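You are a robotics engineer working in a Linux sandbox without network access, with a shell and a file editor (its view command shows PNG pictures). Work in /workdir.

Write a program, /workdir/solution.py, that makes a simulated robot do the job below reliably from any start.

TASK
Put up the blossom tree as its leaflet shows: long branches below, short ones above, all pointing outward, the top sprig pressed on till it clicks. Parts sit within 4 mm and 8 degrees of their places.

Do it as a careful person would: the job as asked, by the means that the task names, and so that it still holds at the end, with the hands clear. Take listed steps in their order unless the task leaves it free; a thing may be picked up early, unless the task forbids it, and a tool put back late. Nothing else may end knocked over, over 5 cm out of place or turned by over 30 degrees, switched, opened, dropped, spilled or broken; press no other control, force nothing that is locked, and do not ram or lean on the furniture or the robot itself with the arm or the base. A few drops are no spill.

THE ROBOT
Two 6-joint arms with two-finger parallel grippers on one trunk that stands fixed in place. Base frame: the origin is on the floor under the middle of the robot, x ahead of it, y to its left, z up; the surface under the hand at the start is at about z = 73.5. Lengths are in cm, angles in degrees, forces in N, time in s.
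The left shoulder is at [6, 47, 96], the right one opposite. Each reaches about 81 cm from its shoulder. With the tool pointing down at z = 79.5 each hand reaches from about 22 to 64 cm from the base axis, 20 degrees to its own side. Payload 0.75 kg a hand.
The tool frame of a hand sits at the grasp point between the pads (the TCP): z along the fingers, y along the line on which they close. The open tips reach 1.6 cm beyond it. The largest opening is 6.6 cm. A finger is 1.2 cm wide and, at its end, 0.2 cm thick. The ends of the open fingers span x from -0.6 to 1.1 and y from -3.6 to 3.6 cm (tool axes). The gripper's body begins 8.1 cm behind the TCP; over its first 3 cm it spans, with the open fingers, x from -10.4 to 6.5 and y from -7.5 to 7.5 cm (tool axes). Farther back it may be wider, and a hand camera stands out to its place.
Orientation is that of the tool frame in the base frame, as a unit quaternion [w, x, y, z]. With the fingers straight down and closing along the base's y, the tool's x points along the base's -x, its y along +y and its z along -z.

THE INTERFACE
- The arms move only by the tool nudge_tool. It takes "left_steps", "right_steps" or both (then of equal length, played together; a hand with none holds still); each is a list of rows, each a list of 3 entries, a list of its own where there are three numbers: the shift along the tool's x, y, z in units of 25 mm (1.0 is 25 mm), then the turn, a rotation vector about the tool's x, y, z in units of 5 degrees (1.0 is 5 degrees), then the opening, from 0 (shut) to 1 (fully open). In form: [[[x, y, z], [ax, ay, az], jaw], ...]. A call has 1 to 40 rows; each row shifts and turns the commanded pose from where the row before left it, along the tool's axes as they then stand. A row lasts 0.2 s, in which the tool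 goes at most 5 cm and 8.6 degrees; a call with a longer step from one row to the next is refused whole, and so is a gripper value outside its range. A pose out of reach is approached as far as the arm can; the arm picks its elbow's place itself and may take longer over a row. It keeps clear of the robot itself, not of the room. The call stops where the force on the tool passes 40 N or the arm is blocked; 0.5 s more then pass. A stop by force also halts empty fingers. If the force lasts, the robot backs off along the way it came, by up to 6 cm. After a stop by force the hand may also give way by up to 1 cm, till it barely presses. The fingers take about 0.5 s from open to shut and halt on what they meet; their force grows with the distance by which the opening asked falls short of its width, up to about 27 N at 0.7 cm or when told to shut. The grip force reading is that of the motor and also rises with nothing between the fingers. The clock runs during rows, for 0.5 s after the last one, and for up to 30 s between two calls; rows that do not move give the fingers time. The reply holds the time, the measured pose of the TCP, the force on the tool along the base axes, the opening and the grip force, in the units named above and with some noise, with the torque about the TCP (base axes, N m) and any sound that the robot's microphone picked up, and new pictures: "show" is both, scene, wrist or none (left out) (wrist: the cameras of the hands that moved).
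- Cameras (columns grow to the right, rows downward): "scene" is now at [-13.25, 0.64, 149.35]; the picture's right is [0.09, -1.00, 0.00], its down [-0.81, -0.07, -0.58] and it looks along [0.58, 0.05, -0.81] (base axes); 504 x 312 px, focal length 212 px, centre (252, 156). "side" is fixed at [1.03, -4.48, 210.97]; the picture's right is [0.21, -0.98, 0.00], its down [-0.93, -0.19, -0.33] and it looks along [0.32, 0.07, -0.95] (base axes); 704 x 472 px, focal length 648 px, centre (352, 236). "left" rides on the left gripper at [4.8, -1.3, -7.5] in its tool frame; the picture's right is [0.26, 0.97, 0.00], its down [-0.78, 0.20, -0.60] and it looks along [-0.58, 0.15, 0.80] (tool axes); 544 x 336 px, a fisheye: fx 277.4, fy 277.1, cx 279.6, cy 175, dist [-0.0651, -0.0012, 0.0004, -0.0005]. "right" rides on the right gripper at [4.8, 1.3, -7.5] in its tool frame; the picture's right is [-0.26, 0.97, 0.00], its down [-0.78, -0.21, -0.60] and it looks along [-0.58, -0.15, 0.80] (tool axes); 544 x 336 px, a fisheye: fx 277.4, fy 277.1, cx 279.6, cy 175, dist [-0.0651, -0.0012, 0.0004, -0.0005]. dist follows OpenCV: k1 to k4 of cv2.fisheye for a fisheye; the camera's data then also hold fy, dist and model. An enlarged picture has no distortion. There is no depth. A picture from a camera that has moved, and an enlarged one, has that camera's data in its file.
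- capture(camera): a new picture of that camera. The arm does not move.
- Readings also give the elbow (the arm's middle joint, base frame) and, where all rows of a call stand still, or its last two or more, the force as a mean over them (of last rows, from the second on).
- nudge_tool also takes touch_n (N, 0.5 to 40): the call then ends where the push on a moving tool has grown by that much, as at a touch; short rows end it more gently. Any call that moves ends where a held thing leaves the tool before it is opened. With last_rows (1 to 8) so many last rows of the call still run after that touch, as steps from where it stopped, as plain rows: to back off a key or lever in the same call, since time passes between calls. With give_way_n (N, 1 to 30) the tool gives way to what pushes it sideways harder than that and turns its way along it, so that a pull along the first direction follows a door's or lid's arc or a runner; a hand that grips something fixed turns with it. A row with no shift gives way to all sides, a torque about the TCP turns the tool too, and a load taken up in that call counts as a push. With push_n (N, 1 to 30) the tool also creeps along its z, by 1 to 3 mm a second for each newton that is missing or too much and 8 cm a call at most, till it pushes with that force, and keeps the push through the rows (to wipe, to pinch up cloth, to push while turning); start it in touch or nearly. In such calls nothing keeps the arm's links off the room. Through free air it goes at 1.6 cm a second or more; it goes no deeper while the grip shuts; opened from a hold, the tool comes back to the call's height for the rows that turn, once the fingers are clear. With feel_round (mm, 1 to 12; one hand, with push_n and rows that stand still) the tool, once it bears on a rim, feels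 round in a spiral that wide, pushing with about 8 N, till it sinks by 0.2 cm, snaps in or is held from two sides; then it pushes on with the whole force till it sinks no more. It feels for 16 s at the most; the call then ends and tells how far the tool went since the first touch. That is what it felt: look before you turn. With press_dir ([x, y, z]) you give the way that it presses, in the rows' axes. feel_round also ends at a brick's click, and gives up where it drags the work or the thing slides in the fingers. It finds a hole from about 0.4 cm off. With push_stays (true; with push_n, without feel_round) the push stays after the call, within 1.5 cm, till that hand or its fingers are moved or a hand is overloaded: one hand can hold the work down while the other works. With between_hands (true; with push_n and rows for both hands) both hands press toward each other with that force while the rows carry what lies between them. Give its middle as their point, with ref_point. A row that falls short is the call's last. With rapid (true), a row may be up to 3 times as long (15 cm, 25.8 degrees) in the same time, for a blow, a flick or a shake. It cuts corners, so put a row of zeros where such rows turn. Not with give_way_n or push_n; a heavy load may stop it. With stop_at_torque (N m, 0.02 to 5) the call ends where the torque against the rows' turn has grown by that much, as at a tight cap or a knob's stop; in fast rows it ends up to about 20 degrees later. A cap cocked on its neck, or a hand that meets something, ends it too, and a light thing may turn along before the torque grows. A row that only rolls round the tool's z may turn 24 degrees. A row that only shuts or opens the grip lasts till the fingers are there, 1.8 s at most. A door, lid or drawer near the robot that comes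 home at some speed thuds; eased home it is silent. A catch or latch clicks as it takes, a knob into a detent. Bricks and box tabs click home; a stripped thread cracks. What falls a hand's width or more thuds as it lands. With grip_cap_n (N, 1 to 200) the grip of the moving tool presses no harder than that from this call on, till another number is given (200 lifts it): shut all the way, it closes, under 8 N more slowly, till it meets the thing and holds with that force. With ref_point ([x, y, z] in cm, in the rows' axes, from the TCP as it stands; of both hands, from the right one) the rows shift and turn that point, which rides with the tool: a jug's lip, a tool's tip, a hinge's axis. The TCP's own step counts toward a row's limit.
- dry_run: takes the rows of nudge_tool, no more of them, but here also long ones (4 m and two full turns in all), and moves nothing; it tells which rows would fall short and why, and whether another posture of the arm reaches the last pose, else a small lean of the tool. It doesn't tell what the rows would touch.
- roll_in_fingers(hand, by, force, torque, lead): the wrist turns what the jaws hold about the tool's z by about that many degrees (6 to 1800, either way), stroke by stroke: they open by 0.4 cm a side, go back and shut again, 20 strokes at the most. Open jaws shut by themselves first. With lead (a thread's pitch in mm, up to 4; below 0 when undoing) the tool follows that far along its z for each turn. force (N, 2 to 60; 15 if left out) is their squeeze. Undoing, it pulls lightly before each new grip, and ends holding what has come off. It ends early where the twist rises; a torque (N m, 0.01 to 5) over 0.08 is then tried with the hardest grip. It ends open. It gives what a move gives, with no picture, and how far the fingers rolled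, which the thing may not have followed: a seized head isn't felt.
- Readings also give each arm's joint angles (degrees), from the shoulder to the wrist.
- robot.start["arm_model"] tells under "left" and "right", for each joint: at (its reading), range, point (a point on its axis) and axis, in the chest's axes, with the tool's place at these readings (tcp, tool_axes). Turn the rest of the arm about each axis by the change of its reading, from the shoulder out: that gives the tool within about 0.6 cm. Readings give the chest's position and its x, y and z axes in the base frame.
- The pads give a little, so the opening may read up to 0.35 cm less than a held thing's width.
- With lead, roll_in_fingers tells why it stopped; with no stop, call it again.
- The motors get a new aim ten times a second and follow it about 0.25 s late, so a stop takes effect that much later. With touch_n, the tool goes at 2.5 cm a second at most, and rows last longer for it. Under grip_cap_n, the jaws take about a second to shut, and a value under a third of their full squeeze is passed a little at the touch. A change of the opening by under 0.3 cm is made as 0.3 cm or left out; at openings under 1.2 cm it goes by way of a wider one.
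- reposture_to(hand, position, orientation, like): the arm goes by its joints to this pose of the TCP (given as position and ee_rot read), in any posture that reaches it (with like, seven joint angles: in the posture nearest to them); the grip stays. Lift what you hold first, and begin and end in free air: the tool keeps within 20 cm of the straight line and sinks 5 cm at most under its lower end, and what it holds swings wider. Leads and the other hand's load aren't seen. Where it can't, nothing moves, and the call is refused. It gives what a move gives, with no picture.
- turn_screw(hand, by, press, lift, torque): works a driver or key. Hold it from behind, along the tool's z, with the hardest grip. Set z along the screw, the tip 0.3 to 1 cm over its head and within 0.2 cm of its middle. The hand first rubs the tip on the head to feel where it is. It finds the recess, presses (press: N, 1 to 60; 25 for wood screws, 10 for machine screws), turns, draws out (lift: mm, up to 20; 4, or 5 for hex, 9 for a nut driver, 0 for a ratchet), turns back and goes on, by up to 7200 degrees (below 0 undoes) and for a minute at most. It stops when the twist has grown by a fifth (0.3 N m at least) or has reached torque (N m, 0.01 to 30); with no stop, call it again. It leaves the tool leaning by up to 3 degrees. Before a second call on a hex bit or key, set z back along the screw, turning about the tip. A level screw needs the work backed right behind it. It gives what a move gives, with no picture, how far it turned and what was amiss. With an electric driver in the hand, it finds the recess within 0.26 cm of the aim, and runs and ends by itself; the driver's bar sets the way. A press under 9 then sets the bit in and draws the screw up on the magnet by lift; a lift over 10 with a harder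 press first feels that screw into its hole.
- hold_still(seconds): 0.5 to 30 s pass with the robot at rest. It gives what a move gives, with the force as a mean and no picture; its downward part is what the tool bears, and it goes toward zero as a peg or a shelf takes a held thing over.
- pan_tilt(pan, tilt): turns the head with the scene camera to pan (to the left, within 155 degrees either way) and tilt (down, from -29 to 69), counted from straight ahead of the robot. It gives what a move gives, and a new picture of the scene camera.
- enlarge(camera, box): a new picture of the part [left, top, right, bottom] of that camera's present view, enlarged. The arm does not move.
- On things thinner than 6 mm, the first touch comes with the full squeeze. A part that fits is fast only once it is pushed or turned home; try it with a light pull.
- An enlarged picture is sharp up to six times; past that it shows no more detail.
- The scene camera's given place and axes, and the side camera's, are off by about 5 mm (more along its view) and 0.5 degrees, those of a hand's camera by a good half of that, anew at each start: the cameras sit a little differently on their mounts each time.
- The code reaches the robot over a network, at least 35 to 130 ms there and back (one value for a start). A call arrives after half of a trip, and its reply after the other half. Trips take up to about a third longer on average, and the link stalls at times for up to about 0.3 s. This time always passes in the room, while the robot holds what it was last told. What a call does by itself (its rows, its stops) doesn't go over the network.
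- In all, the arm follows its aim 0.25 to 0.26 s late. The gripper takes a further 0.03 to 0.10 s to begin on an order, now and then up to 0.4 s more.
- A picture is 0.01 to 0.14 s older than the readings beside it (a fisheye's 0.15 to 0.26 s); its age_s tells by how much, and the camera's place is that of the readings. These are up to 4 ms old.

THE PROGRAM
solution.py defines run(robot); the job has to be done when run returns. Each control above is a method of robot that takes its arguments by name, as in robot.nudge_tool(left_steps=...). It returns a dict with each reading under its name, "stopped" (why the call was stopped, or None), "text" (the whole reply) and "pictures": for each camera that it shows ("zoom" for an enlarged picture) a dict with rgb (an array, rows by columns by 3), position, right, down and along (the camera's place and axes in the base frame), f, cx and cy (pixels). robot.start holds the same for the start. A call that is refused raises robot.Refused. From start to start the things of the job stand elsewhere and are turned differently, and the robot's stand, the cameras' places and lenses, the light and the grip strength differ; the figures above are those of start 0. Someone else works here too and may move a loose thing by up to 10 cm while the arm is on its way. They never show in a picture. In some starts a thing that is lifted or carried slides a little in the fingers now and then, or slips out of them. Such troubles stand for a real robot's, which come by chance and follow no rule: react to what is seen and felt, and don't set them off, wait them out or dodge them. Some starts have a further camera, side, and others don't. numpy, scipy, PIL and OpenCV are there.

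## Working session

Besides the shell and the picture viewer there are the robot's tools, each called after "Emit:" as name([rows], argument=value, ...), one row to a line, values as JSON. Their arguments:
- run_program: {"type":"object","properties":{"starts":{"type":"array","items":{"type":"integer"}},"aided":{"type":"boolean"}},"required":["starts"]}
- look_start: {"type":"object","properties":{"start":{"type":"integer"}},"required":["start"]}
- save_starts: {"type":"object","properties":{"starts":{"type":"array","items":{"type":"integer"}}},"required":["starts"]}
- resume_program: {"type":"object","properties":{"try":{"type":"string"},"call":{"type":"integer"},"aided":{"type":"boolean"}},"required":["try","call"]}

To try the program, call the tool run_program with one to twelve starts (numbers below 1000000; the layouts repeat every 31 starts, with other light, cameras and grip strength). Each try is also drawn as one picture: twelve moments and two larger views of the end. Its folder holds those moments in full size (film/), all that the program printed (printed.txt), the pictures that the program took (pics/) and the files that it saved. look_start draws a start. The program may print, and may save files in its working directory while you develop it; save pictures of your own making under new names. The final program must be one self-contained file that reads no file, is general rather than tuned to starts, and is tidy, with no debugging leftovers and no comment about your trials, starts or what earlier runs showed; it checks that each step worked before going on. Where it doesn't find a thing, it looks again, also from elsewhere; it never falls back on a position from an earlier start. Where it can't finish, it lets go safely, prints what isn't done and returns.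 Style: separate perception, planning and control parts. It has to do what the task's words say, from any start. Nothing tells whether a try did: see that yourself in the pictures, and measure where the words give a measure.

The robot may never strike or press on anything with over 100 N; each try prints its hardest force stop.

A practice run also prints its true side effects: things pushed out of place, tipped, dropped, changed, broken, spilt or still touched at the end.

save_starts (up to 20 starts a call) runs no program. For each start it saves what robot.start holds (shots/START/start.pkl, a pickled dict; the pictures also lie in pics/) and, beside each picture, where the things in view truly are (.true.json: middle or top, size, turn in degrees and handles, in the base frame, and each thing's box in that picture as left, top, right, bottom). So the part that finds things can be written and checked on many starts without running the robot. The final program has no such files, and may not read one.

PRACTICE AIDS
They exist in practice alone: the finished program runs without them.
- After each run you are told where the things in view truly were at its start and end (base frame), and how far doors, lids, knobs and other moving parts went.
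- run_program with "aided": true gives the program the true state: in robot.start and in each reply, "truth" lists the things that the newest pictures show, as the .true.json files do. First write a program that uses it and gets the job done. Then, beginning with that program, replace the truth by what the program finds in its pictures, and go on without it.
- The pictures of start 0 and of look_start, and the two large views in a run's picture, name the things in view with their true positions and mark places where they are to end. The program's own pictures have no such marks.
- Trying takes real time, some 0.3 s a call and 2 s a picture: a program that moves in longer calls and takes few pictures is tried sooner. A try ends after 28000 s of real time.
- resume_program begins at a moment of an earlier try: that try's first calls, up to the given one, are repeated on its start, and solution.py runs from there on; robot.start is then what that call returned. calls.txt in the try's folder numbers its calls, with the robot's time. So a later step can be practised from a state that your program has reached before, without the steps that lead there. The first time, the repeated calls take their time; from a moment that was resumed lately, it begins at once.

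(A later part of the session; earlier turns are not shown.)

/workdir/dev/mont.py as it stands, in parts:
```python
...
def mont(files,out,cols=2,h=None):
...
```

View /tmp/a.png

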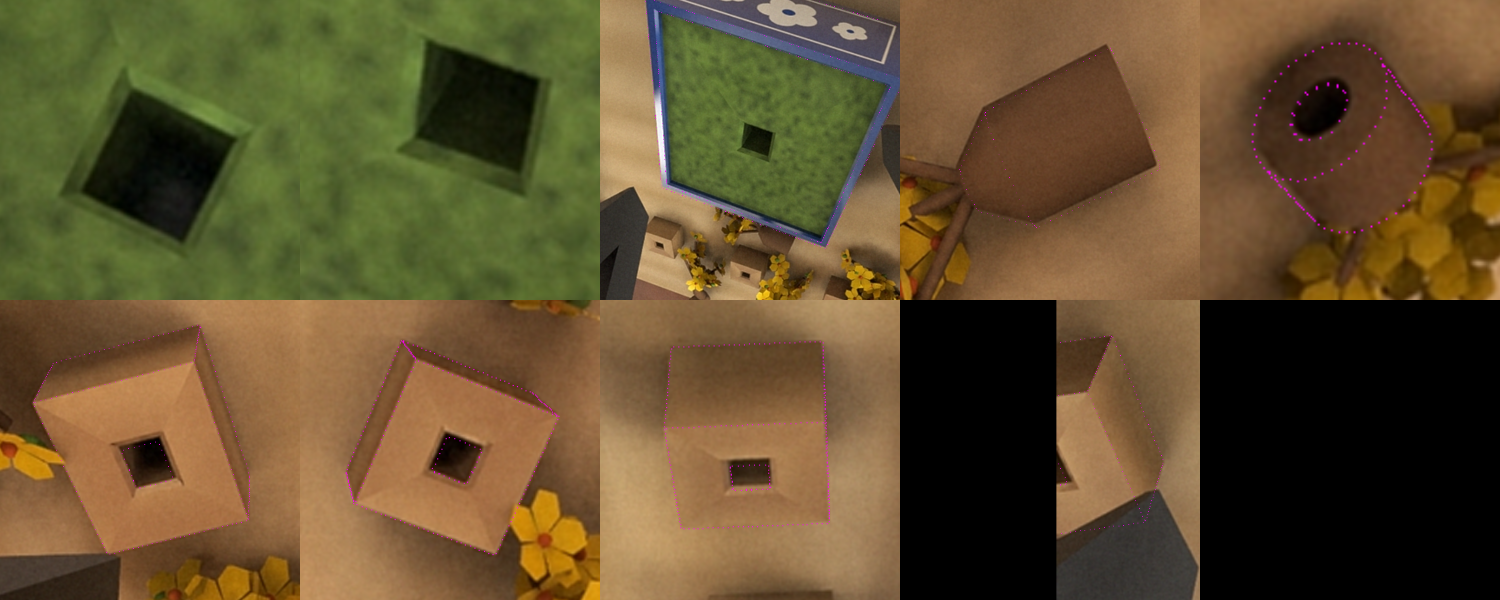

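```bash
cd /workdir; ls; ls dev src runs shots | head -80; cat src/a_math.py; cat dev/base.py
```

```text
dev
pics
runs
shots
solution.py
src
start0
dev:
__pycache__
armdata0.pkl
base.py
branch_fit.pkl
cal1.py
cal2.py
cal3.py
cal4.py
fit0.pkl
mont.py
shape0.py
trunk_fit.pkl
v0.pkl
v0c.pkl
v1.pkl

runs:
002_start0
003_start0
004_start0
005_start1

shots:
0
1
10
11
12
13
14
15
16
17
18
19
2
3
4
5
6
7
8
9

src:
a_math.py
import numpy as np
import cv2
from scipy import ndimage
from scipy.spatial.transform import Rotation

UP = np.array([0.0, 0.0, 1.0])


def unit(v):
    v = np.asarray(v, float)
    return v / np.maximum(np.linalg.norm(v, axis=-1, keepdims=True), 1e-12)


def norm(v):
    return float(np.linalg.norm(v))


def pose(R=None, p=None):
    T = np.eye(4)
    if R is not None:
        T[:3, :3] = R
    if p is not None:
        T[:3, 3] = p
    return T


def shift(x=0.0, y=0.0, z=0.0):
    return pose(p=[x, y, z])


def rot(v):
    return Rotation.from_rotvec(v).as_matrix()


def rotvec(R):
    return Rotation.from_matrix(R).as_rotvec()


def spin(axis, angle):
    """Rotation matrix, or a stack of them, about a coordinate axis; radians."""
    angle = np.asarray(angle, float)
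    i, j = (axis + 1) % 3, (axis + 2) % 3
    R = np.zeros(angle.shape + (3, 3))
    R[..., axis, axis] = 1
    R[..., i, i] = R[..., j, j] = np.cos(angle)
    R[..., j, i] = np.sin(angle)
    R[..., i, j] = -R[..., j, i]
    return R


def turn(axis, degrees):
    return pose(spin(axis, np.radians(degrees)))


def inv(T):
    R = np.swapaxes(T[..., :3, :3], -1, -2)
    out = np.zeros_like(T)
    out[..., :3, :3] = R
    out[..., :3, 3] = -(R @ T[..., :3, 3:])[..., 0]
    out[..., 3, 3] = 1
    return out


def apply(T, X):
    """Points X carried by the pose T, or by each of a stack of poses."""
    X = np.asarray(X, float)
    if T.ndim == 2:
        return X @ T[:3, :3].T + T[:3, 3]
    return X @ np.swapaxes(T[..., :3, :3], -1, -2) + T[..., None, :3, 3]


def frame(p, z, x_hint):
    z = unit(z)
    x = unit(np.asarray(x_hint, float) - z * np.dot(x_hint, z))
    return pose(np.c_[x, np.cross(z, x), z], p)


def apart(A, B, at=(0, 0, 0)):
    """Distance (cm) at a point of the frames, and angle (degrees), between two poses."""
    return norm(apply(A, at) - apply(B, at)), np.degrees(norm(rotvec(A[:3, :3].T @ B[:3, :3])))


def blend(A, B, t):
    return pose(A[:3, :3] @ rot(t * rotvec(A[:3, :3].T @ B[:3, :3])), A[:3, 3] + t * (B[:3, 3] - A[:3, 3]))


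def moved(T, step, about):
    """T shifted by step[:3] and turned by the rotation vector step[3:] about a point."""
    R = rot(step[3:])
    return pose(R @ T[:3, :3], R @ (T[:3, 3] - about) + about + step[:3])


def wrap(angle):
    return (angle + np.pi) % (2 * np.pi) - np.pi


def yaw_of(T):
    return np.degrees(np.arctan2(T[1, 0], T[0, 0]))


def tilt_of(T):
    return np.degrees(np.arccos(np.clip(T[2, 2], -1, 1)))
import numpy as np, pickle, os, time
from scipy.spatial.transform import Rotation as Rot
def unit(v):
    v=np.asarray(v,float); return v/np.linalg.norm(v)
def pose(R=None,p=None):
    T=np.eye(4)
    if R is not None: T[:3,:3]=R
    if p is not None: T[:3,3]=p
    return T
def rot(v): return Rot.from_rotvec(v).as_matrix()
def rotvec(R): return Rot.from_matrix(R).as_rotvec()
def inv(T): return pose(T[:3,:3].T,-T[:3,:3].T@T[:3,3])
def reading(r,h):
    w,x,y,z=r[h+'_ee_rot']; return pose(Rot.from_quat([x,y,z,w]).as_matrix(),r[h+'_position'])
def tool(p,z,xhint):
    z=unit(z); x=unit(np.asarray(xhint,float)-z*np.dot(xhint,z)); return pose(np.c_[x,np.cross(z,x),z],p)
def rows(A,B,jaw,step=3.0,ang=7.0):
    d=np.linalg.norm(B[:3,3]-A[:3,3]); w=rotvec(A[:3,:3].T@B[:3,:3])
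    n=max(1,int(np.ceil(max(d/step,np.degrees(np.linalg.norm(w))/ang))))
    out=[];P=A
    for k in range(1,n+1):
        Q=pose(A[:3,:3]@rot(w*k/n),A[:3,3]+(B[:3,3]-A[:3,3])*k/n)
        D=inv(P)@Q; P=Q
        out.append([list(map(float,D[:3,3]/2.5)),list(map(float,np.degrees(rotvec(D[:3,:3]))/5)),float(jaw)])
    return out
class Rig:
    def __init__(s,robot):
        s.r=robot; s.last=robot.start; s.cmd={h:reading(robot.start,h) for h in('left','right')}; s.jaw={'left':1.,'right':1.}; s.log=[]
    def move(s,h,B,jaw=None,still=0,step=3.0,ang=7.0,**kw):
        if jaw is not None: s.jaw[h]=jaw
        R=rows(s.cmd[h],B,s.jaw[h],step,ang)+[[[0,0,0],[0,0,0],s.jaw[h]]]*still
        for i in range(0,len(R),40):
            r=s.r.nudge_tool(**{h+'_steps':R[i:i+40]},**kw)
        s.cmd[h]=B.copy(); s.last=r
        s.log.append(dict(h=h,cmd=B.copy(),**{k:v for k,v in r.items() if k!='pictures'}))
        return r
    def err(s,h):
        T=reading(s.last,h); C=s.cmd[h]
        return np.round(T[:3,3]-C[:3,3],2),np.round(np.degrees(rotvec(T[:3,:3]@C[:3,:3].T)),2)

SH={'left':np.array([6,47,96.]),'right':np.array([6,-47,96.])}
SG={'left':-1.,'right':1.}
L1=np.hypot(30,6);OFF=np.arctan2(6,30);L2=30.;L3=20.
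LO=np.radians([-175,-104,14,-175,-105,-175]);HI=np.radians([175,70,178,175,126,175])
def Rx(a): c,s=np.cos(a),np.sin(a); return np.array([[1,0,0],[0,c,-s],[0,s,c]])
def Ry(a): c,s=np.cos(a),np.sin(a); return np.array([[c,0,s],[0,1,0],[-s,0,c]])
def Rz(a): c,s=np.cos(a),np.sin(a); return np.array([[c,-s,0],[s,c,0],[0,0,1]])
def fk(h,q,full=False):
    s=SG[h]; A=Rz(s*q[0]); e=SH[h]+A@Ry(q[1]+OFF)@[0,0,L1]; B=A@Ry(q[1]+q[2]); w=e+B@[0,0,L2]
    R=B@Rz(s*q[3])@Ry(q[4])@Rz(s*q[5]); T=pose(R,w+R[:,2]*L3)
    return (T,e,w) if full else T
def wrap(a): return (a+np.pi)%(2*np.pi)-np.pi
def ik_all(h,T):
    s=SG[h]; w=T[:3,3]-L3*T[:3,2]-SH[h]; az=np.arctan2(w[1],w[0]); d=np.linalg.norm(w)
    c=(d*d-L1*L1-L2*L2)/(2*L1*L2)
    if abs(c)>1: return []
    b=np.arccos(c); a=np.arctan2(np.hypot(w[0],w[1]),w[2])-np.arctan2(L2*np.sin(b),L1+L2*c)
    q1=a-OFF;q2=b+OFF
    M=(Rz(az)@Ry(q1+q2)).T@T[:3,:3]
    t=np.arccos(np.clip(M[2,2],-1,1)); f=np.arctan2(M[1,2],M[0,2]); g=np.arctan2(M[2,1],-M[2,0])
    return [np.array([s*az,q1,q2,s*f,t,s*g]),np.array([s*az,q1,q2,wrap(s*f+np.pi),-t,wrap(s*g+np.pi)])]
def ik(h,T,near=None):
    S=[q for q in ik_all(h,T) if (q>=LO).all() and (q<=HI).all()]
    if not S: return None
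    return S[0] if near is None else min(S,key=lambda q:np.abs(q-near).sum())
def joints(r,h): return np.radians(np.array(r[h+'_joint angles'])[[0,1,3,4,5,6]])
def cam_in_tool(h):
    s=-SG[h]
    al=unit([-0.58,0.15*s,0.80]); ri=unit([0.26*s,0.97,0]); ri=unit(ri-al*(ri@al))
    return pose(np.c_[ri,np.cross(al,ri),al],[4.8,-1.3*s,-7.5])
def campose(p): 
    R=np.c_[p['right'],p['down'],p['along']]; u,_,v=np.linalg.svd(R); return pose(u@v,p['position'])
def path_rows(h,C,qs,jaw):
    out=[];P=C
    for qa,qb in zip(qs[:-1],qs[1:]):
        n=1
        while True:
            Ts=[P]+[fk(h,qa+(qb-qa)*k/n) for k in range(1,n+1)]
            D=[inv(a)@b for a,b in zip(Ts[:-1],Ts[1:])]
            if max(np.linalg.norm(d[:3,3]) for d in D)<3.5 and max(np.linalg.norm(rotvec(d[:3,:3])) for d in D)<np.radians(8) and np.abs(qb-qa).max()/n<np.radians(10): break
            n+=1
            if n>200: raise Exception('path')
        out+=[[list(map(float,d[:3,3]/2.5)),list(map(float,np.degrees(rotvec(d[:3,:3]))/5)),float(jaw)] for d in D]; P=Ts[-1]
    return out
def jmove(g,h,q,jaw=None,still=0,**kw):
    if jaw is not None: g.jaw[h]=jaw
    q0=min(ik_all(h,g.cmd[h]),key=lambda x:np.abs(x-joints(g.last,h)).sum())
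    R=path_rows(h,g.cmd[h],[q0,q],g.jaw[h])+[[[0,0,0],[0,0,0],g.jaw[h]]]*still
    for i in range(0,len(R),40):
        r=g.r.nudge_tool(**{h+'_steps':R[i:i+40]},**kw)
        if r['stopped']: print('STOPPED',r['stopped'])
    g.cmd[h]=fk(h,q); g.last=r
    g.log.append(dict(h=h,cmd=g.cmd[h].copy(),q=q,**{k:v for k,v in r.items() if k!='pictures'}))
    return r
def project_fish(p,X):
    r=np.hypot(X[...,0],X[...,1]); th=np.arctan2(r,X[...,2]); k=p['dist']
    td=th*(1+k[0]*th**2+k[1]*th**4+k[2]*th**6+k[3]*th**8); s=td/np.maximum(r,1e-9)
    return np.stack([p['cx']+p['f']*X[...,0]*s,p['cy']+p['fy']*X[...,1]*s],-1)
def project(p,X):
    if 'dist' in p: return project_fish(p,X)
    return np.stack([p['cx']+p['f']*X[...,0]/X[...,2],p['cy']+p['f']*X[...,1]/X[...,2]],-1)
def tf(T,X): return np.asarray(X)@T[:3,:3].T+T[:3,3]
def view_q(h,target,az,el,dist,near,zmin=80,avoid=()):
    d=np.array([np.cos(np.radians(el))*np.cos(np.radians(az)),np.cos(np.radians(el))*np.sin(np.radians(az)),np.sin(np.radians(el))])
    best=None
    box=np.array([[x,y,z] for x in(-10.4,-2,6.5) for y in(-7.5,0,7.5) for z in(-8.1,-12,-18)]+[[0,3.6,1.6],[0,-3.6,1.6]])
    for up in (8,14):
      for roll in range(0,360,15):
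        C=tool(np.array(target)+d*dist,-d,[0.3,0.2,1]); C[:3,:3]=C[:3,:3]@Rz(np.radians(roll))@Rx(-np.radians(up))
        T=C@inv(cam_in_tool(h)); P=tf(T,box)
        if P[:,2].min()<zmin: continue
        if any(((np.hypot(P[:,0]-a[0],P[:,1]-a[1])<a[2])&(P[:,2]<a[3])).any() for a in avoid): continue
        q=ik_all(h,T)
        if not q: continue
        q=q[0]
        if (q<LO+.1).any() or (q>HI-.1).any() or q[4]<0.35 or abs(q[3])>2.0: continue
        c=np.abs(q-near).sum()+T[2,2]*3
        if best is None or c<best[0]: best=(c,q)
    return None if best is None else best[1]
```

```bash
cd /workdir; cat dev/shape0.py; cat dev/mont.py; cat solution.py
```

```text
import sys; sys.path.insert(0,'/workdir/src')
from a_math import *

def square(half, z, half_y=None, corner=0.0):
    hy = half if half_y is None else half_y
    out = []
    for k, (sx, sy) in enumerate([(1, 1), (-1, 1), (-1, -1), (1, -1)]):
        for a in (np.radians(90 * k + np.array([0, 30, 60, 90])) if corner else [0]):
            out.append([sx * (half - corner) + corner * np.cos(a), sy * (hy - corner) + corner * np.sin(a), z])
    return np.array(out)

def circle(radius, z, n=20):
    a = np.arange(n) * 2 * np.pi / n
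    return np.c_[radius * np.cos(a), radius * np.sin(a), np.full(n, z)]

class Solid:
    """A convex body lofted through rings of points."""
    def __init__(self, rings, stuff, creases=True, traced=True, hollow=False):
        rings = np.array(rings, float)
        m, n = rings.shape[:2]
        self.points, self.stuff, self.traced, self.hollow = rings.reshape(-1, 3), stuff, traced, hollow
        at = lambda i, j: i * n + j % n
        faces = [[at(i, j), at(i, j + 1), at(i + 1, j + 1), at(i + 1, j)] for i in range(m - 1) for j in range(n)]
        faces += [[at(i, j) for j in range(n)] for i in (0, m - 1)]
        middle = self.points.mean(0)
        normals, offsets, sides = [], [], {}
        for k, face in enumerate(faces):
            P = self.points[face]
            normal = unit(np.cross(P - P.mean(0), np.roll(P, -1, 0) - P.mean(0)).sum(0))
            normal *= np.sign(normal @ (P.mean(0) - middle))
            normals.append(normal)
            offsets.append(normal @ P.mean(0))
            for a, b in zip(face, face[1:] + face[:1]):
                sides.setdefault((min(a, b), max(a, b)), []).append(k)
        self.normals, self.offsets = np.array(normals), np.array(offsets)
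        self.edges, self.sides = np.array(list(sides)), np.array(list(sides.values()))
        bend = (self.normals[self.sides[:, 0]] * self.normals[self.sides[:, 1]]).sum(1)
        self.sharp = (bend < 0.8) & creases
        self.middle, self.radius = middle, np.linalg.norm(self.points - middle, axis=1).max()

    def hides(self, eye, X, slack=0.02):
        ray = X - eye
        length = np.linalg.norm(ray, axis=1)
        hidden = np.zeros(len(X), bool)
        near = np.linalg.norm(np.cross(ray, self.middle - eye), axis=1) < (self.radius + 0.1) * length
        if near.any():
            rate = ray[near] @ self.normals.T
            room = self.offsets - self.normals @ eye
            t = room / np.where(np.abs(rate) < 1e-9, 1e-9, rate)
            enter = np.where(rate < 0, t, 0).max(1)
            leave = np.where(rate >= 0, t, np.inf).min(1)
            hidden[near] = (enter < leave) & (enter < 1 - slack / length[near])
        return hidden

def outline(solids, eye, spacing):
    """dev version: returns sample index data too"""
    out=[]
    for si,s in enumerate(solids):
        if not s.traced: continue
        front = s.normals @ eye > s.offsets
        f0, f1 = front[s.sides[:, 0]], front[s.sides[:, 1]]
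        if s.hollow:
            n=len(s.points)//2
            rim=(s.edges>=n).all(1); low=(s.edges<n).all(1)
            if not front[-1]: continue
            side=s.sides.min(1)
            use=rim|(low&~front[side]); sil=np.zeros(len(use),bool)
        else:
            sil=f0!=f1; use=sil|(f0&f1&s.sharp)
        for e in np.flatnonzero(use):
            a,b=s.edges[e]; L=np.linalg.norm(s.points[a]-s.points[b]); k=int(L/spacing+np.random.rand()) if L<spacing else int(L/spacing)
            for t in (np.arange(k)+.5)/max(k,1): out.append((si,a,b,t,sil[e], s.hollow and low[e]))
    I=np.array(out,float).reshape(-1,6)
    X,D=positions(solids,I)
    hid=np.zeros(len(X),bool)
    hol=np.array([solids[int(i)].hollow for i in I[:,0]],bool)
    for si,s in enumerate(solids):
        if s.hollow:
            m=(I[:,0]==si)&(I[:,5]>0)
            if m.any():
                t=(s.offsets[-1]-X[m]@s.normals[-1])/((eye-X[m])@s.normals[-1]); Y=X[m]+(eye-X[m])*t[:,None]
                hid[m]|=((Y@s.normals[:-2].T-s.offsets[:-2])>0).any(1)
            continue
        own=(I[:,0]==si)|(hol&(I[:,0]==si+1))
        hid|=s.hides(eye,X)&~own
    return I[~hid]
def positions(solids,I):
    X=np.zeros((len(I),3));D=X.copy()
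    for si in np.unique(I[:,0]).astype(int):
        m=I[:,0]==si; P=solids[si].points; A=P[I[m,1].astype(int)];B=P[I[m,2].astype(int)]
        X[m]=A+(B-A)*I[m,3:4]; D[m]=B-A
    return X,unit(D)

def pot_solids(p):
    return [Solid([square(p['pw'],0),square(p['pw'],p['ph'])],'blue'),
            Solid([square(p['hw'],p['mz']-p['hc']),square(p['hW'],p['mz'])],'dark',hollow=True),
            Solid([square(p['rw']-1e-3,p['mz']),square(p['rw'],p['ph'])],'moss',hollow=True)]
POT=dict(pw=5.85,ph=5.4,hw=.65,hW=.85,hc=.2,mz=5.25,rw=5.5)
def socket_poses(p):
    return [turn(2,p[f'a{k}']*10)@shift(p[f'r{k}'],0,p[f'z{k}']) for k in range(7)]
def trunk_solids(p):
    S=[]
    for T in socket_poses(p):
        S+=[Solid([apply(T,square(p['sw'],-p['sh'])),apply(T,square(p['sw'],0))],'green'),
            Solid([apply(T,square(p['iw'],-p['ic'])),apply(T,square(p['iW'],0))],'dark',hollow=True)]
    S+=[Solid([circle(p['tr0'],p['tz']-3.5),circle(p['tr'],p['tz'])],'bark'),
        Solid([circle(p['pr'],p['tz']),circle(p['pr'],p['top']-p['pc']),circle(p['pr2'],p['top'])],'grey',creases=False),
        Solid([circle(1.6,3),circle(p['tr0'],p['tz']-3.5)],'bark',traced=False)]
    return S
TRUNK=dict(sw=.71,sh=2.1,iw=.41,iW=.55,ic=.15,tr0=1.13,tr=1.03,tz=15.5,pr=.39,pr2=.27,pc=.27,top=16.7)
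for k,a in enumerate([45,135,225,315,0,110,-110]): TRUNK.update({f'a{k}':a/10,f'r{k}':4.85 if k<4 else 2.82,f'z{k}':8.2 if k<4 else 13.1})

class V:
    def __init__(s,p):
        s.rgb=p['rgb']; s.f=p['f']; s.c=np.array([p['cx'],p['cy']]); R=np.c_[p['right'],p['down'],p['along']]; u,_,v=np.linalg.svd(R); s.T=pose(u@v,p['position'])
        s.L=np.log(cv2.GaussianBlur(s.rgb.astype(np.float32),(0,0),0.8)+8); s.h,s.w=s.rgb.shape[:2]
        s.lin=cv2.GaussianBlur(s.rgb.astype(np.float32),(0,0),0.8)
    def px(s,X): return s.c-.5+s.f*X[...,:2]/X[...,2:]
    def sample(s,img,uv): return cv2.remap(img,uv[...,0].astype(np.float32),uv[...,1].astype(np.float32),cv2.INTER_LINEAR,borderMode=cv2.BORDER_REPLICATE)
def find_edges(v,T,X,D,rng,thr=0.03):
    Xc=apply(T,X); uv=v.px(Xc); d=unit(v.px(apply(T,X+.01*D))-uv); n=np.c_[-d[:,1],d[:,0]]
    s=np.arange(-rng-1,rng+1.01,.5)
    P=sum(v.sample(v.lin,uv[:,None]+n[:,None]*s[None,:,None]+k*d[:,None]) for k in(-1.5,0,1.5))/3
    G=(P[:,2:]-P[:,:-2])/(np.minimum(P[:,2:],P[:,:-2]).mean(2,keepdims=True)*0+ndimage.uniform_filter1d(P.mean(2),9,axis=1).mean(1)[:,None,None]+10)
    g=np.sqrt((G.mean(2)**2)+4*((G-G.mean(2,keepdims=True))**2).sum(2)); s=s[1:-1]
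    pk=(g[:,1:-1]>g[:,:-2])&(g[:,1:-1]>=g[:,2:]); sc=np.where(pk,np.minimum(g[:,1:-1],.15)*np.exp(-.5*(s[1:-1]/(rng*.7))**2),0)
    k=sc.argmax(1)+1; i=np.arange(len(k)); a,b,c=g[i,k-1],g[i,k],g[i,k+1]
    off=s[k]+.5*np.clip(.5*(a-c)/np.minimum(a-2*b+c,-1e-9),-1,1)
    ok=(sc.max(1)>0)&(b>thr)&(uv>3).all(1)&(uv[:,0]<v.w-4)&(uv[:,1]<v.h-4)
    ins=v.sample(v.lin,(uv+n*off[:,None])[None])[0]
    return uv+n*off[:,None],n,ok
def fit(v,T,solids,rngs=(10,7,5,3,2,2),spacing=.15,mask=None):
    for rng in rngs:
        I=outline(solids,inv(T)[:3,3],spacing); X,D=positions(solids,I)
        e,n,ok=find_edges(v,T,X,D,rng)
        if mask is not None: ok&=v.sample(mask,e[None])[0]<.2
        for it in range(4):
            Xc=apply(T,X); r=((v.px(Xc)-e)*n).sum(1); c=Xc.mean(0)
            g=v.f/Xc[:,2:]*np.c_[n,-(n*Xc[:,:2]).sum(1)/Xc[:,2]]; J=np.c_[g,np.cross(Xc-c,g)]
            w=ok/(1+(r/(rng*.25))**2)**2
            st=-np.linalg.solve((J.T*w)@J+np.diag([1,1,1,100,100,100.])*rng,(J.T*w)@r); T=moved(T,st,c)
    return T,I,e,n,ok,r
def draw(v,T,solids,sc=1,im=None):
    if im is None: im=cv2.resize(v.rgb[:,:,::-1],None,fx=sc,fy=sc,interpolation=cv2.INTER_CUBIC)
    I=outline(solids,inv(T)[:3,3],.1); X,_=positions(solids,I)
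    for u in (v.px(apply(T,X))+.5)*sc-.5: cv2.circle(im,(int(round(u[0])),int(round(u[1]))),0,(255,0,255),-1)
    return im
def bundle(views,Ts,make,p,free,iters=4,rng=2,masks=None,spacing=.12):
    p=dict(p)
    for it in range(iters):
        S=make(p); Sd=[make({**p,k:p[k]+1e-3}) for k in free]
        H=np.zeros((len(free),)*2);b=np.zeros(len(free));rs=[]
        for i,v in enumerate(views):
            Ts[i],I,e,n,ok,r=fit(v,Ts[i],S,(rng+1,rng),spacing,None if masks is None else masks[i]); T=Ts[i]
            X,_=positions(S,I); Xc=apply(T,X); c=Xc.mean(0); r=((v.px(Xc)-e)*n).sum(1)
            g=v.f/Xc[:,2:]*np.c_[n,-(n*Xc[:,:2]).sum(1)/Xc[:,2]]; J=np.c_[g,np.cross(Xc-c,g)]
            K=np.array([((apply(T,positions(s,I)[0])-Xc)*g).sum(1)/1e-3 for s in Sd]).T
            w=ok/(1+(r/(rng*.4))**2)**2
            A=(J.T*w)@J+1e-3*np.eye(6);B=(J.T*w)@K
            H+=(K.T*w)@K-B.T@np.linalg.solve(A,B); b+=(K.T*w)@r-B.T@np.linalg.solve(A,(J.T*w)@r); rs.append(np.mean(ok&(np.abs(r)<.7)))
        st=-np.linalg.solve(H+np.eye(len(free))*30,b)
        for k,s in zip(free,st): p[k]+=s*1.3
    print('inliers',np.round(rs,2)); print({k:round(float(x),3) for k,x in p.items()})
    return p
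def coarse(v,T,X,m,angles=(-6,-3,0,3,6),reach=70):
    """shift/rotate so that model points X fall on map m"""
    m=cv2.GaussianBlur(m.astype(np.float32),(0,0),3); best=(-1,)
    sh=np.stack(np.meshgrid(np.arange(-reach,reach+1,3.),np.arange(-reach,reach+1,3.)),-1).reshape(-1,1,2)
    c=apply(T,X).mean(0)
    for a in angles:
      for k in (.95,1,1.05):
        T1=moved(T,np.r_[c*(k-1),unit(c)*np.radians(a)],c); uv=v.px(apply(T1,X))
        sc=v.sample(m,uv[None]+sh).mean(1); i=sc.argmax()
        if sc[i]>best[0]:
            c1=apply(T1,X).mean(0); c2=np.r_[(v.px(c1)+sh[i,0]-v.c+.5)/v.f,1]; ax=np.cross(unit(c1),unit(c2))
            best=(sc[i],pose(rot(ax))@T1)
    return best[1]
TRUNK=dict(sw=.728,sh=2.1,iw=.413,iW=.536,ic=.125,tr0=1.17,tr=1.05,tz=15.5,pr=.4,pr2=.28,pc=.31,top=16.7)
for k,(a,z) in enumerate(zip([45,135,225,315,0,110,-110],[8.3,7.5,8.5,7.7,12.7,13.5,13.1])): TRUNK.update({f'a{k}':a/10,f'r{k}':5.0 if k<4 else 2.9,f'z{k}':z})
def limb(path,radii,stuff='bark',**kw):
    path=np.array(path,float); d=unit(np.diff(path,axis=0)); t=unit(np.r_[d[:1],d[:-1]+d[1:],d[-1:]])
    rings=[apply(frame(p,z,[0,1,0.01]),circle(r,0,16)) for p,z,r in zip(path,t,radii)]
    return [Solid(rings[i:i+2],stuff,creases=False,**kw) for i in range(len(d))]
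def branch_solids(p):
    c=p['kc']; ring=lambda z,i: square(p['kx']-i,z,p['ky']-i,c-i+1e-3)
    return [Solid([square(p['gt'],-p['gl']),square(p['gw'],p['gc']-p['gl']),square(p['gw'],0.0)],'grey'),
            Solid([ring(0,c*.95),ring(c*.134,c*.5),ring(c*.5,c*.134),ring(c,0),ring(p['kh']-c,0),ring(p['kh']-c*.5,c*.134),ring(p['kh']-c*.134,c*.5),ring(p['kh'],c*.95)],'bark',creases=False)]+limb([[0.2,0,p['z0']],[p['x1'],p['y1'],p['z1']],[p['x2'],p['y2'],p['z2']]],[p['r0'],p['r1'],p['r2']])
LONG=dict(gt=.25,gl=1.8,gw=.38,gc=.25,kc=.2,kx=.7,ky=.7,kh=2.0,z0=1.4,x1=2.8,y1=0,z1=1.9,x2=5.5,y2=0,z2=3.2,r0=.55,r1=.5,r2=.4)
SHORT={**LONG,'x1':1.6,'x2':2.9,'z2':3.0}
def sprig_solids(p):
    return [Solid([circle(p['r0'],0,24),circle(p['r1'],p['h1'],24),circle(p['r2'],p['h2'],24)],'bark'),
            Solid([circle(p['hr']-1e-2,0.05,16),circle(p['hr'],0,16)],'dark',hollow=True)]
SPRIG=dict(r0=1.05,r1=1.0,h1=2.0,r2=.4,h2=2.9,hr=.45)
def yellow(v): return cv2.dilate(((v.L[...,1]-v.L[...,2]>.95)&(v.L[...,0]>v.L[...,1])).astype(np.float32),np.ones((5,5)))
def multi(views,W,make,p,free,rngs=(8,5,3,2,2),masks=None,spacing=.08,soft=(.04,.0015),fixW=False):
    """world pose + shape from calibrated views; per-view camera slack"""
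    p=dict(p); E=[np.eye(4) for v in views]
    for rng in rngs:
      for it in range(2):
        S=make(p); Sd=[make({**p,k:p[k]+1e-3}) for k in free]; n0=6+len(free); N=n0+6*len(views)
        H=np.zeros((N,N)); b=np.zeros(N); c=W[:3,3]; rs=[]
        for i,v in enumerate(views):
            C=v.T@E[i]; T=inv(C)@W
            I=outline(S,inv(T)[:3,3],spacing); X,D=positions(S,I)
            if len(X)==0: continue
            e,n,ok=find_edges(v,T,X,D,rng)
            if masks is not None: ok&=v.sample(masks[i],e[None])[0]<.2
            Xc=apply(T,X); r=((v.px(Xc)-e)*n).sum(1); g=v.f/Xc[:,2:]*np.c_[n,-(n*Xc[:,:2]).sum(1)/Xc[:,2]]; gw=g@C[:3,:3].T
            J=np.zeros((len(X),N)); J[:,:6]=np.c_[gw,np.cross(apply(W,X)-c,gw)]
            for k,s in enumerate(Sd): J[:,6+k]=((apply(T,positions(s,I)[0])-Xc)*g).sum(1)/1e-3
            sl=slice(n0+6*i,n0+6*i+6); J[:,sl]=-np.c_[g,np.cross(Xc,g)]
            w=.3*ok/(1+(r/(rng*.35))**2)**2; H+=(J.T*w)@J; b+=(J.T*w)@r; rs.append(np.mean(ok&(np.abs(r)<.8)))
            pr=np.r_[[soft[0]**-2]*3,[soft[1]**-2]*3]; H[sl,sl]+=np.diag(pr); b[sl]+=pr*np.r_[E[i][:3,3],rotvec(E[i][:3,:3])]
        st=-np.linalg.solve(H+np.diag(np.r_[[1e9 if fixW else 10]*6,[30]*len(free),[1]*(N-n0)]),b); W=moved(W,st[:6],c)
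        for k,s in zip(free,st[6:]): p[k]+=s
        for i in range(len(views)): s=st[n0+6*i:n0+6*i+6]; E[i]=E[i]@pose(rot(s[3:]),s[:3])
    print(np.round(rs,2),{k:round(float(p[k]),3) for k in free},'at',W[:3,3].round(2),round(yaw_of(W),1),round(tilt_of(W),1))
    return W,p,E
def views0(ids):
    import pickle
    A=pickle.load(open('/workdir/dev/v0c.pkl','rb')); out=[]
    for i in ids: v=V(A[i]['zoom']); v.T=A[i]['cam']; out.append(v)
    return out
def blockers(v):
    dark=((v.lin.max(2)<85)&(np.abs(v.L[...,0]-v.L[...,2])<.22)).astype(np.uint8)
    dark=cv2.dilate(cv2.morphologyEx(dark,cv2.MORPH_OPEN,np.ones((15,15))),np.ones((7,7)))
    return np.maximum(yellow(v),dark)
def crop(v,W,S,c,half,out=300):
    T=inv(v.T)@W; u=v.px(apply(T,c)); r=half*v.f/apply(T,c)[2]; im=draw(v,T,S,2)
    return cv2.warpAffine(im,np.array([[out/4/r,0,out/2-u[0]*out/2/r],[0,out/4/r,out/2-u[1]*out/2/r]]),(out,out))
import sys, cv2, numpy as np
def mont(files,out,cols=2,h=None):
    ims=[cv2.imread(f) if isinstance(f,str) else f for f in files]
    if h: ims=[cv2.resize(i,(int(i.shape[1]*h/i.shape[0]),h),interpolation=cv2.INTER_AREA if h<i.shape[0] else cv2.INTER_CUBIC) for i in ims]
    H=max(i.shape[0] for i in ims); W=max(i.shape[1] for i in ims)
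    rows=(len(ims)+cols-1)//cols
    M=np.zeros((rows*H,cols*W,3),np.uint8)
    for k,i in enumerate(ims):
        r,c=divmod(k,cols); M[r*H:r*H+i.shape[0],c*W:c*W+i.shape[1]]=i
    cv2.imwrite(out,M)
if __name__=='__main__':
    mont(sys.argv[4:],sys.argv[1],int(sys.argv[2]),int(sys.argv[3]) or None)
import sys,os; sys.path.insert(0,'/workdir/dev')
import numpy as np, pickle, time
from base import *
def run(robot):
    g=Rig(robot); t0=time.time(); V=[]
    side=robot.start['pictures']['side']
    def zoom(cam,box,name):
        r=robot.enlarge(camera=cam,box=[int(b) for b in box]); z=r['pictures']['zoom']
        V.append(dict(h=cam,name=name,zoom=z,box=box,read=g.log[-1])); print(len(V)-1,cam,name,box,z['f'],z['cx'],z['cy'],z['rgb'].shape,g.last['left_grip_width'],g.last['right_grip_width'],round(time.time()-t0))
    park={h:ik(h,tool([30,-SG[h]*45,108],[0,0,-1],[-1,0,0])) for h in SH}
    for h in SH:
        jmove(g,h,ik(h,tool([42,-SG[h]*14,100],[0.1,0.1*SG[h],-1],[-1,0,0])))
    for h in SH:
        for jaw in (1,0.6,0.35,0):
            g.move(h,g.cmd[h],jaw,still=4)
            zoom(h,[110,0,446,336] if jaw>.5 else [180,60,380,260],f'jaw{jaw}')
    zoom('left',[0,0,544,336],'full')
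    zoom('left',[0,0,200,200],'corner')
    jmove(g,'right',park['right'],1)
    h='left'; z=unit([0.7,-0.7,0]); p=np.array([45,5,108.])
    for jaw,x in ((1,[0,0,1]),(0,[0,0,1]),(0,np.cross(z,[0,0,1])),(1,[0,0,-1])):
        T=tool(p,z,x); q=ik(h,T,joints(g.last,h)); print(np.degrees(q))
        jmove(g,h,q,jaw,still=3)
        uv=project(side,tf(inv(campose(side)),p-z*10)); w=100
        zoom('side',[uv[0]-w*1.4,uv[1]-w,uv[0]+w*1.4,uv[1]+w],'gripper')
        uv=project(side,tf(inv(campose(side)),p-z*3)); w=45
        zoom('side',[uv[0]-w*1.4,uv[1]-w,uv[0]+w*1.4,uv[1]+w],'fingers')
    pickle.dump(V,open('views.pkl','wb')); pickle.dump(g.log,open('log.pkl','wb'))
```

View /workdir/start0/pics/000_side.png

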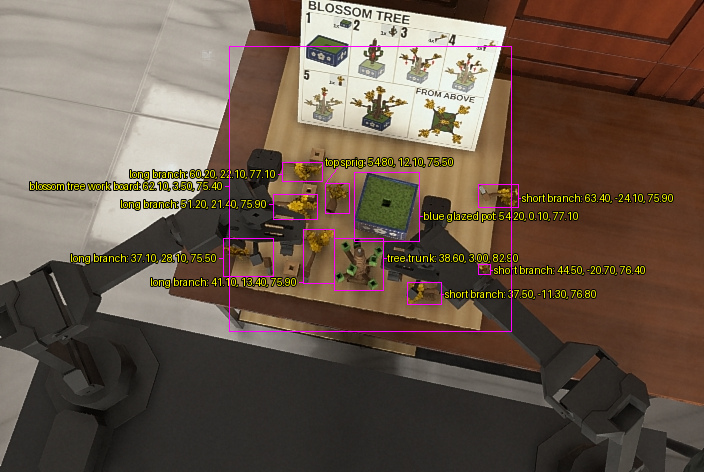

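```bash
cd /workdir; ls shots/0 shots/0/pics; python3 - <<'E'
import json,glob
t=json.load(open(glob.glob('shots/2/pics/*side*.true.json')[0]))
print(json.dumps(t)[:3500])
E
```

```text
shots/0:
pics
start.pkl

shots/0/pics:
000_left.json
000_left.png
000_left.true.json
000_right.json
000_right.png
000_right.true.json
000_scene.json
000_scene.png
000_scene.true.json
000_side.json
000_side.png
000_side.true.json
{"time_s": 0.0, "things": [{"name": "blue glazed pot", "centre": [53.9, 2.0, 77.1], "size": [11.7, 11.7, 5.4], "yaw": -90.0, "tilt": 0, "foot_top_z": [74.4, 79.8], "box": [393, 182, 477, 249]}, {"name": "tree trunk", "centre": [40.3, -4.2, 82.7], "size": [9.1, 9.1, 16.7], "yaw": -148.0, "tilt": 0, "foot_top_z": [74.4, 91.1]}, {"name": "long branch", "centre": [32.2, 27.3, 75.5], "size": [12.0, 6.3, 8.7], "yaw": 105.0, "tilt": 50, "foot_top_z": [68.3, 82.7], "box": [265, 154, 299, 207]}, {"name": "long branch", "centre": [42.2, 25.7, 75.4], "size": [12.0, 6.3, 8.7], "yaw": -69.0, "tilt": 28, "foot_top_z": [68.4, 82.5], "box": [298, 142, 349, 182]}, {"name": "long branch", "centre": [52.9, 22.0, 78.8], "size": [12.0, 6.3, 8.7], "yaw": 90.0, "tilt": 2, "foot_top_z": [74.3, 83.3], "box": [359, 117, 396, 174]}, {"name": "long branch", "centre": [63.6, 26.9, 75.5], "size": [12.0, 6.3, 8.7], "yaw": 89.0, "tilt": 33, "foot_top_z": [68.2, 82.8], "box": [390, 92, 425, 144]}, {"name": "short branch", "centre": [38.2, -17.9, 76.4], "size": [7.3, 4.5, 8.4], "yaw": 77.0, "tilt": 127, "foot_top_z": [70.7, 82.0], "box": [410, 331, 438, 377]}, {"name": "short branch", "centre": [60.5, -26.1, 75.9], "size": [7.3, 4.5, 8.4], "yaw": -84.0, "tilt": 133, "foot_top_z": [70.4, 81.5], "box": [528, 302, 556, 354]}, {"name": "short branch", "centre": [48.6, -10.3, 76.4], "size": [7.3, 4.5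, 8.4], "yaw": -117.0, "tilt": 127, "foot_top_z": [70.7, 82.0], "box": [425, 265, 460, 310]}, {"name": "top sprig", "centre": [43.7, -20.7, 75.5], "size": [5.6, 2.2, 7.2], "yaw": -12.0, "tilt": 92, "foot_top_z": [74.2, 76.8], "box": [439, 330, 468, 370]}, {"name": "blossom tree work board", "centre": [59.9, 2.0, 75.4], "size": [55.0, 62.0, 3.8], "yaw": -90.0, "tilt": 0, "foot_top_z": [73.5, 77.3], "box": [264, 73, 660, 413]}]}
```

```bash
cd /workdir; python3 - <<'E'
import sys; sys.path.insert(0,'dev')
import cv2,json,glob,numpy as np
from mont import mont
ims=[]
for s in [2,3,4,5,6,7]:
    import pickle
    st=pickle.load(open(f'shots/{s}/start.pkl','rb'))
    im=st['pictures']['side']['rgb'][:,:,::-1]
    ims.append(cv2.resize(im[60:380,180:600],None,fx=1.2,fy=1.2,interpolation=cv2.INTER_CUBIC))
mont(ims,'/tmp/m.png',3)
E
```

```text
(no output)
```

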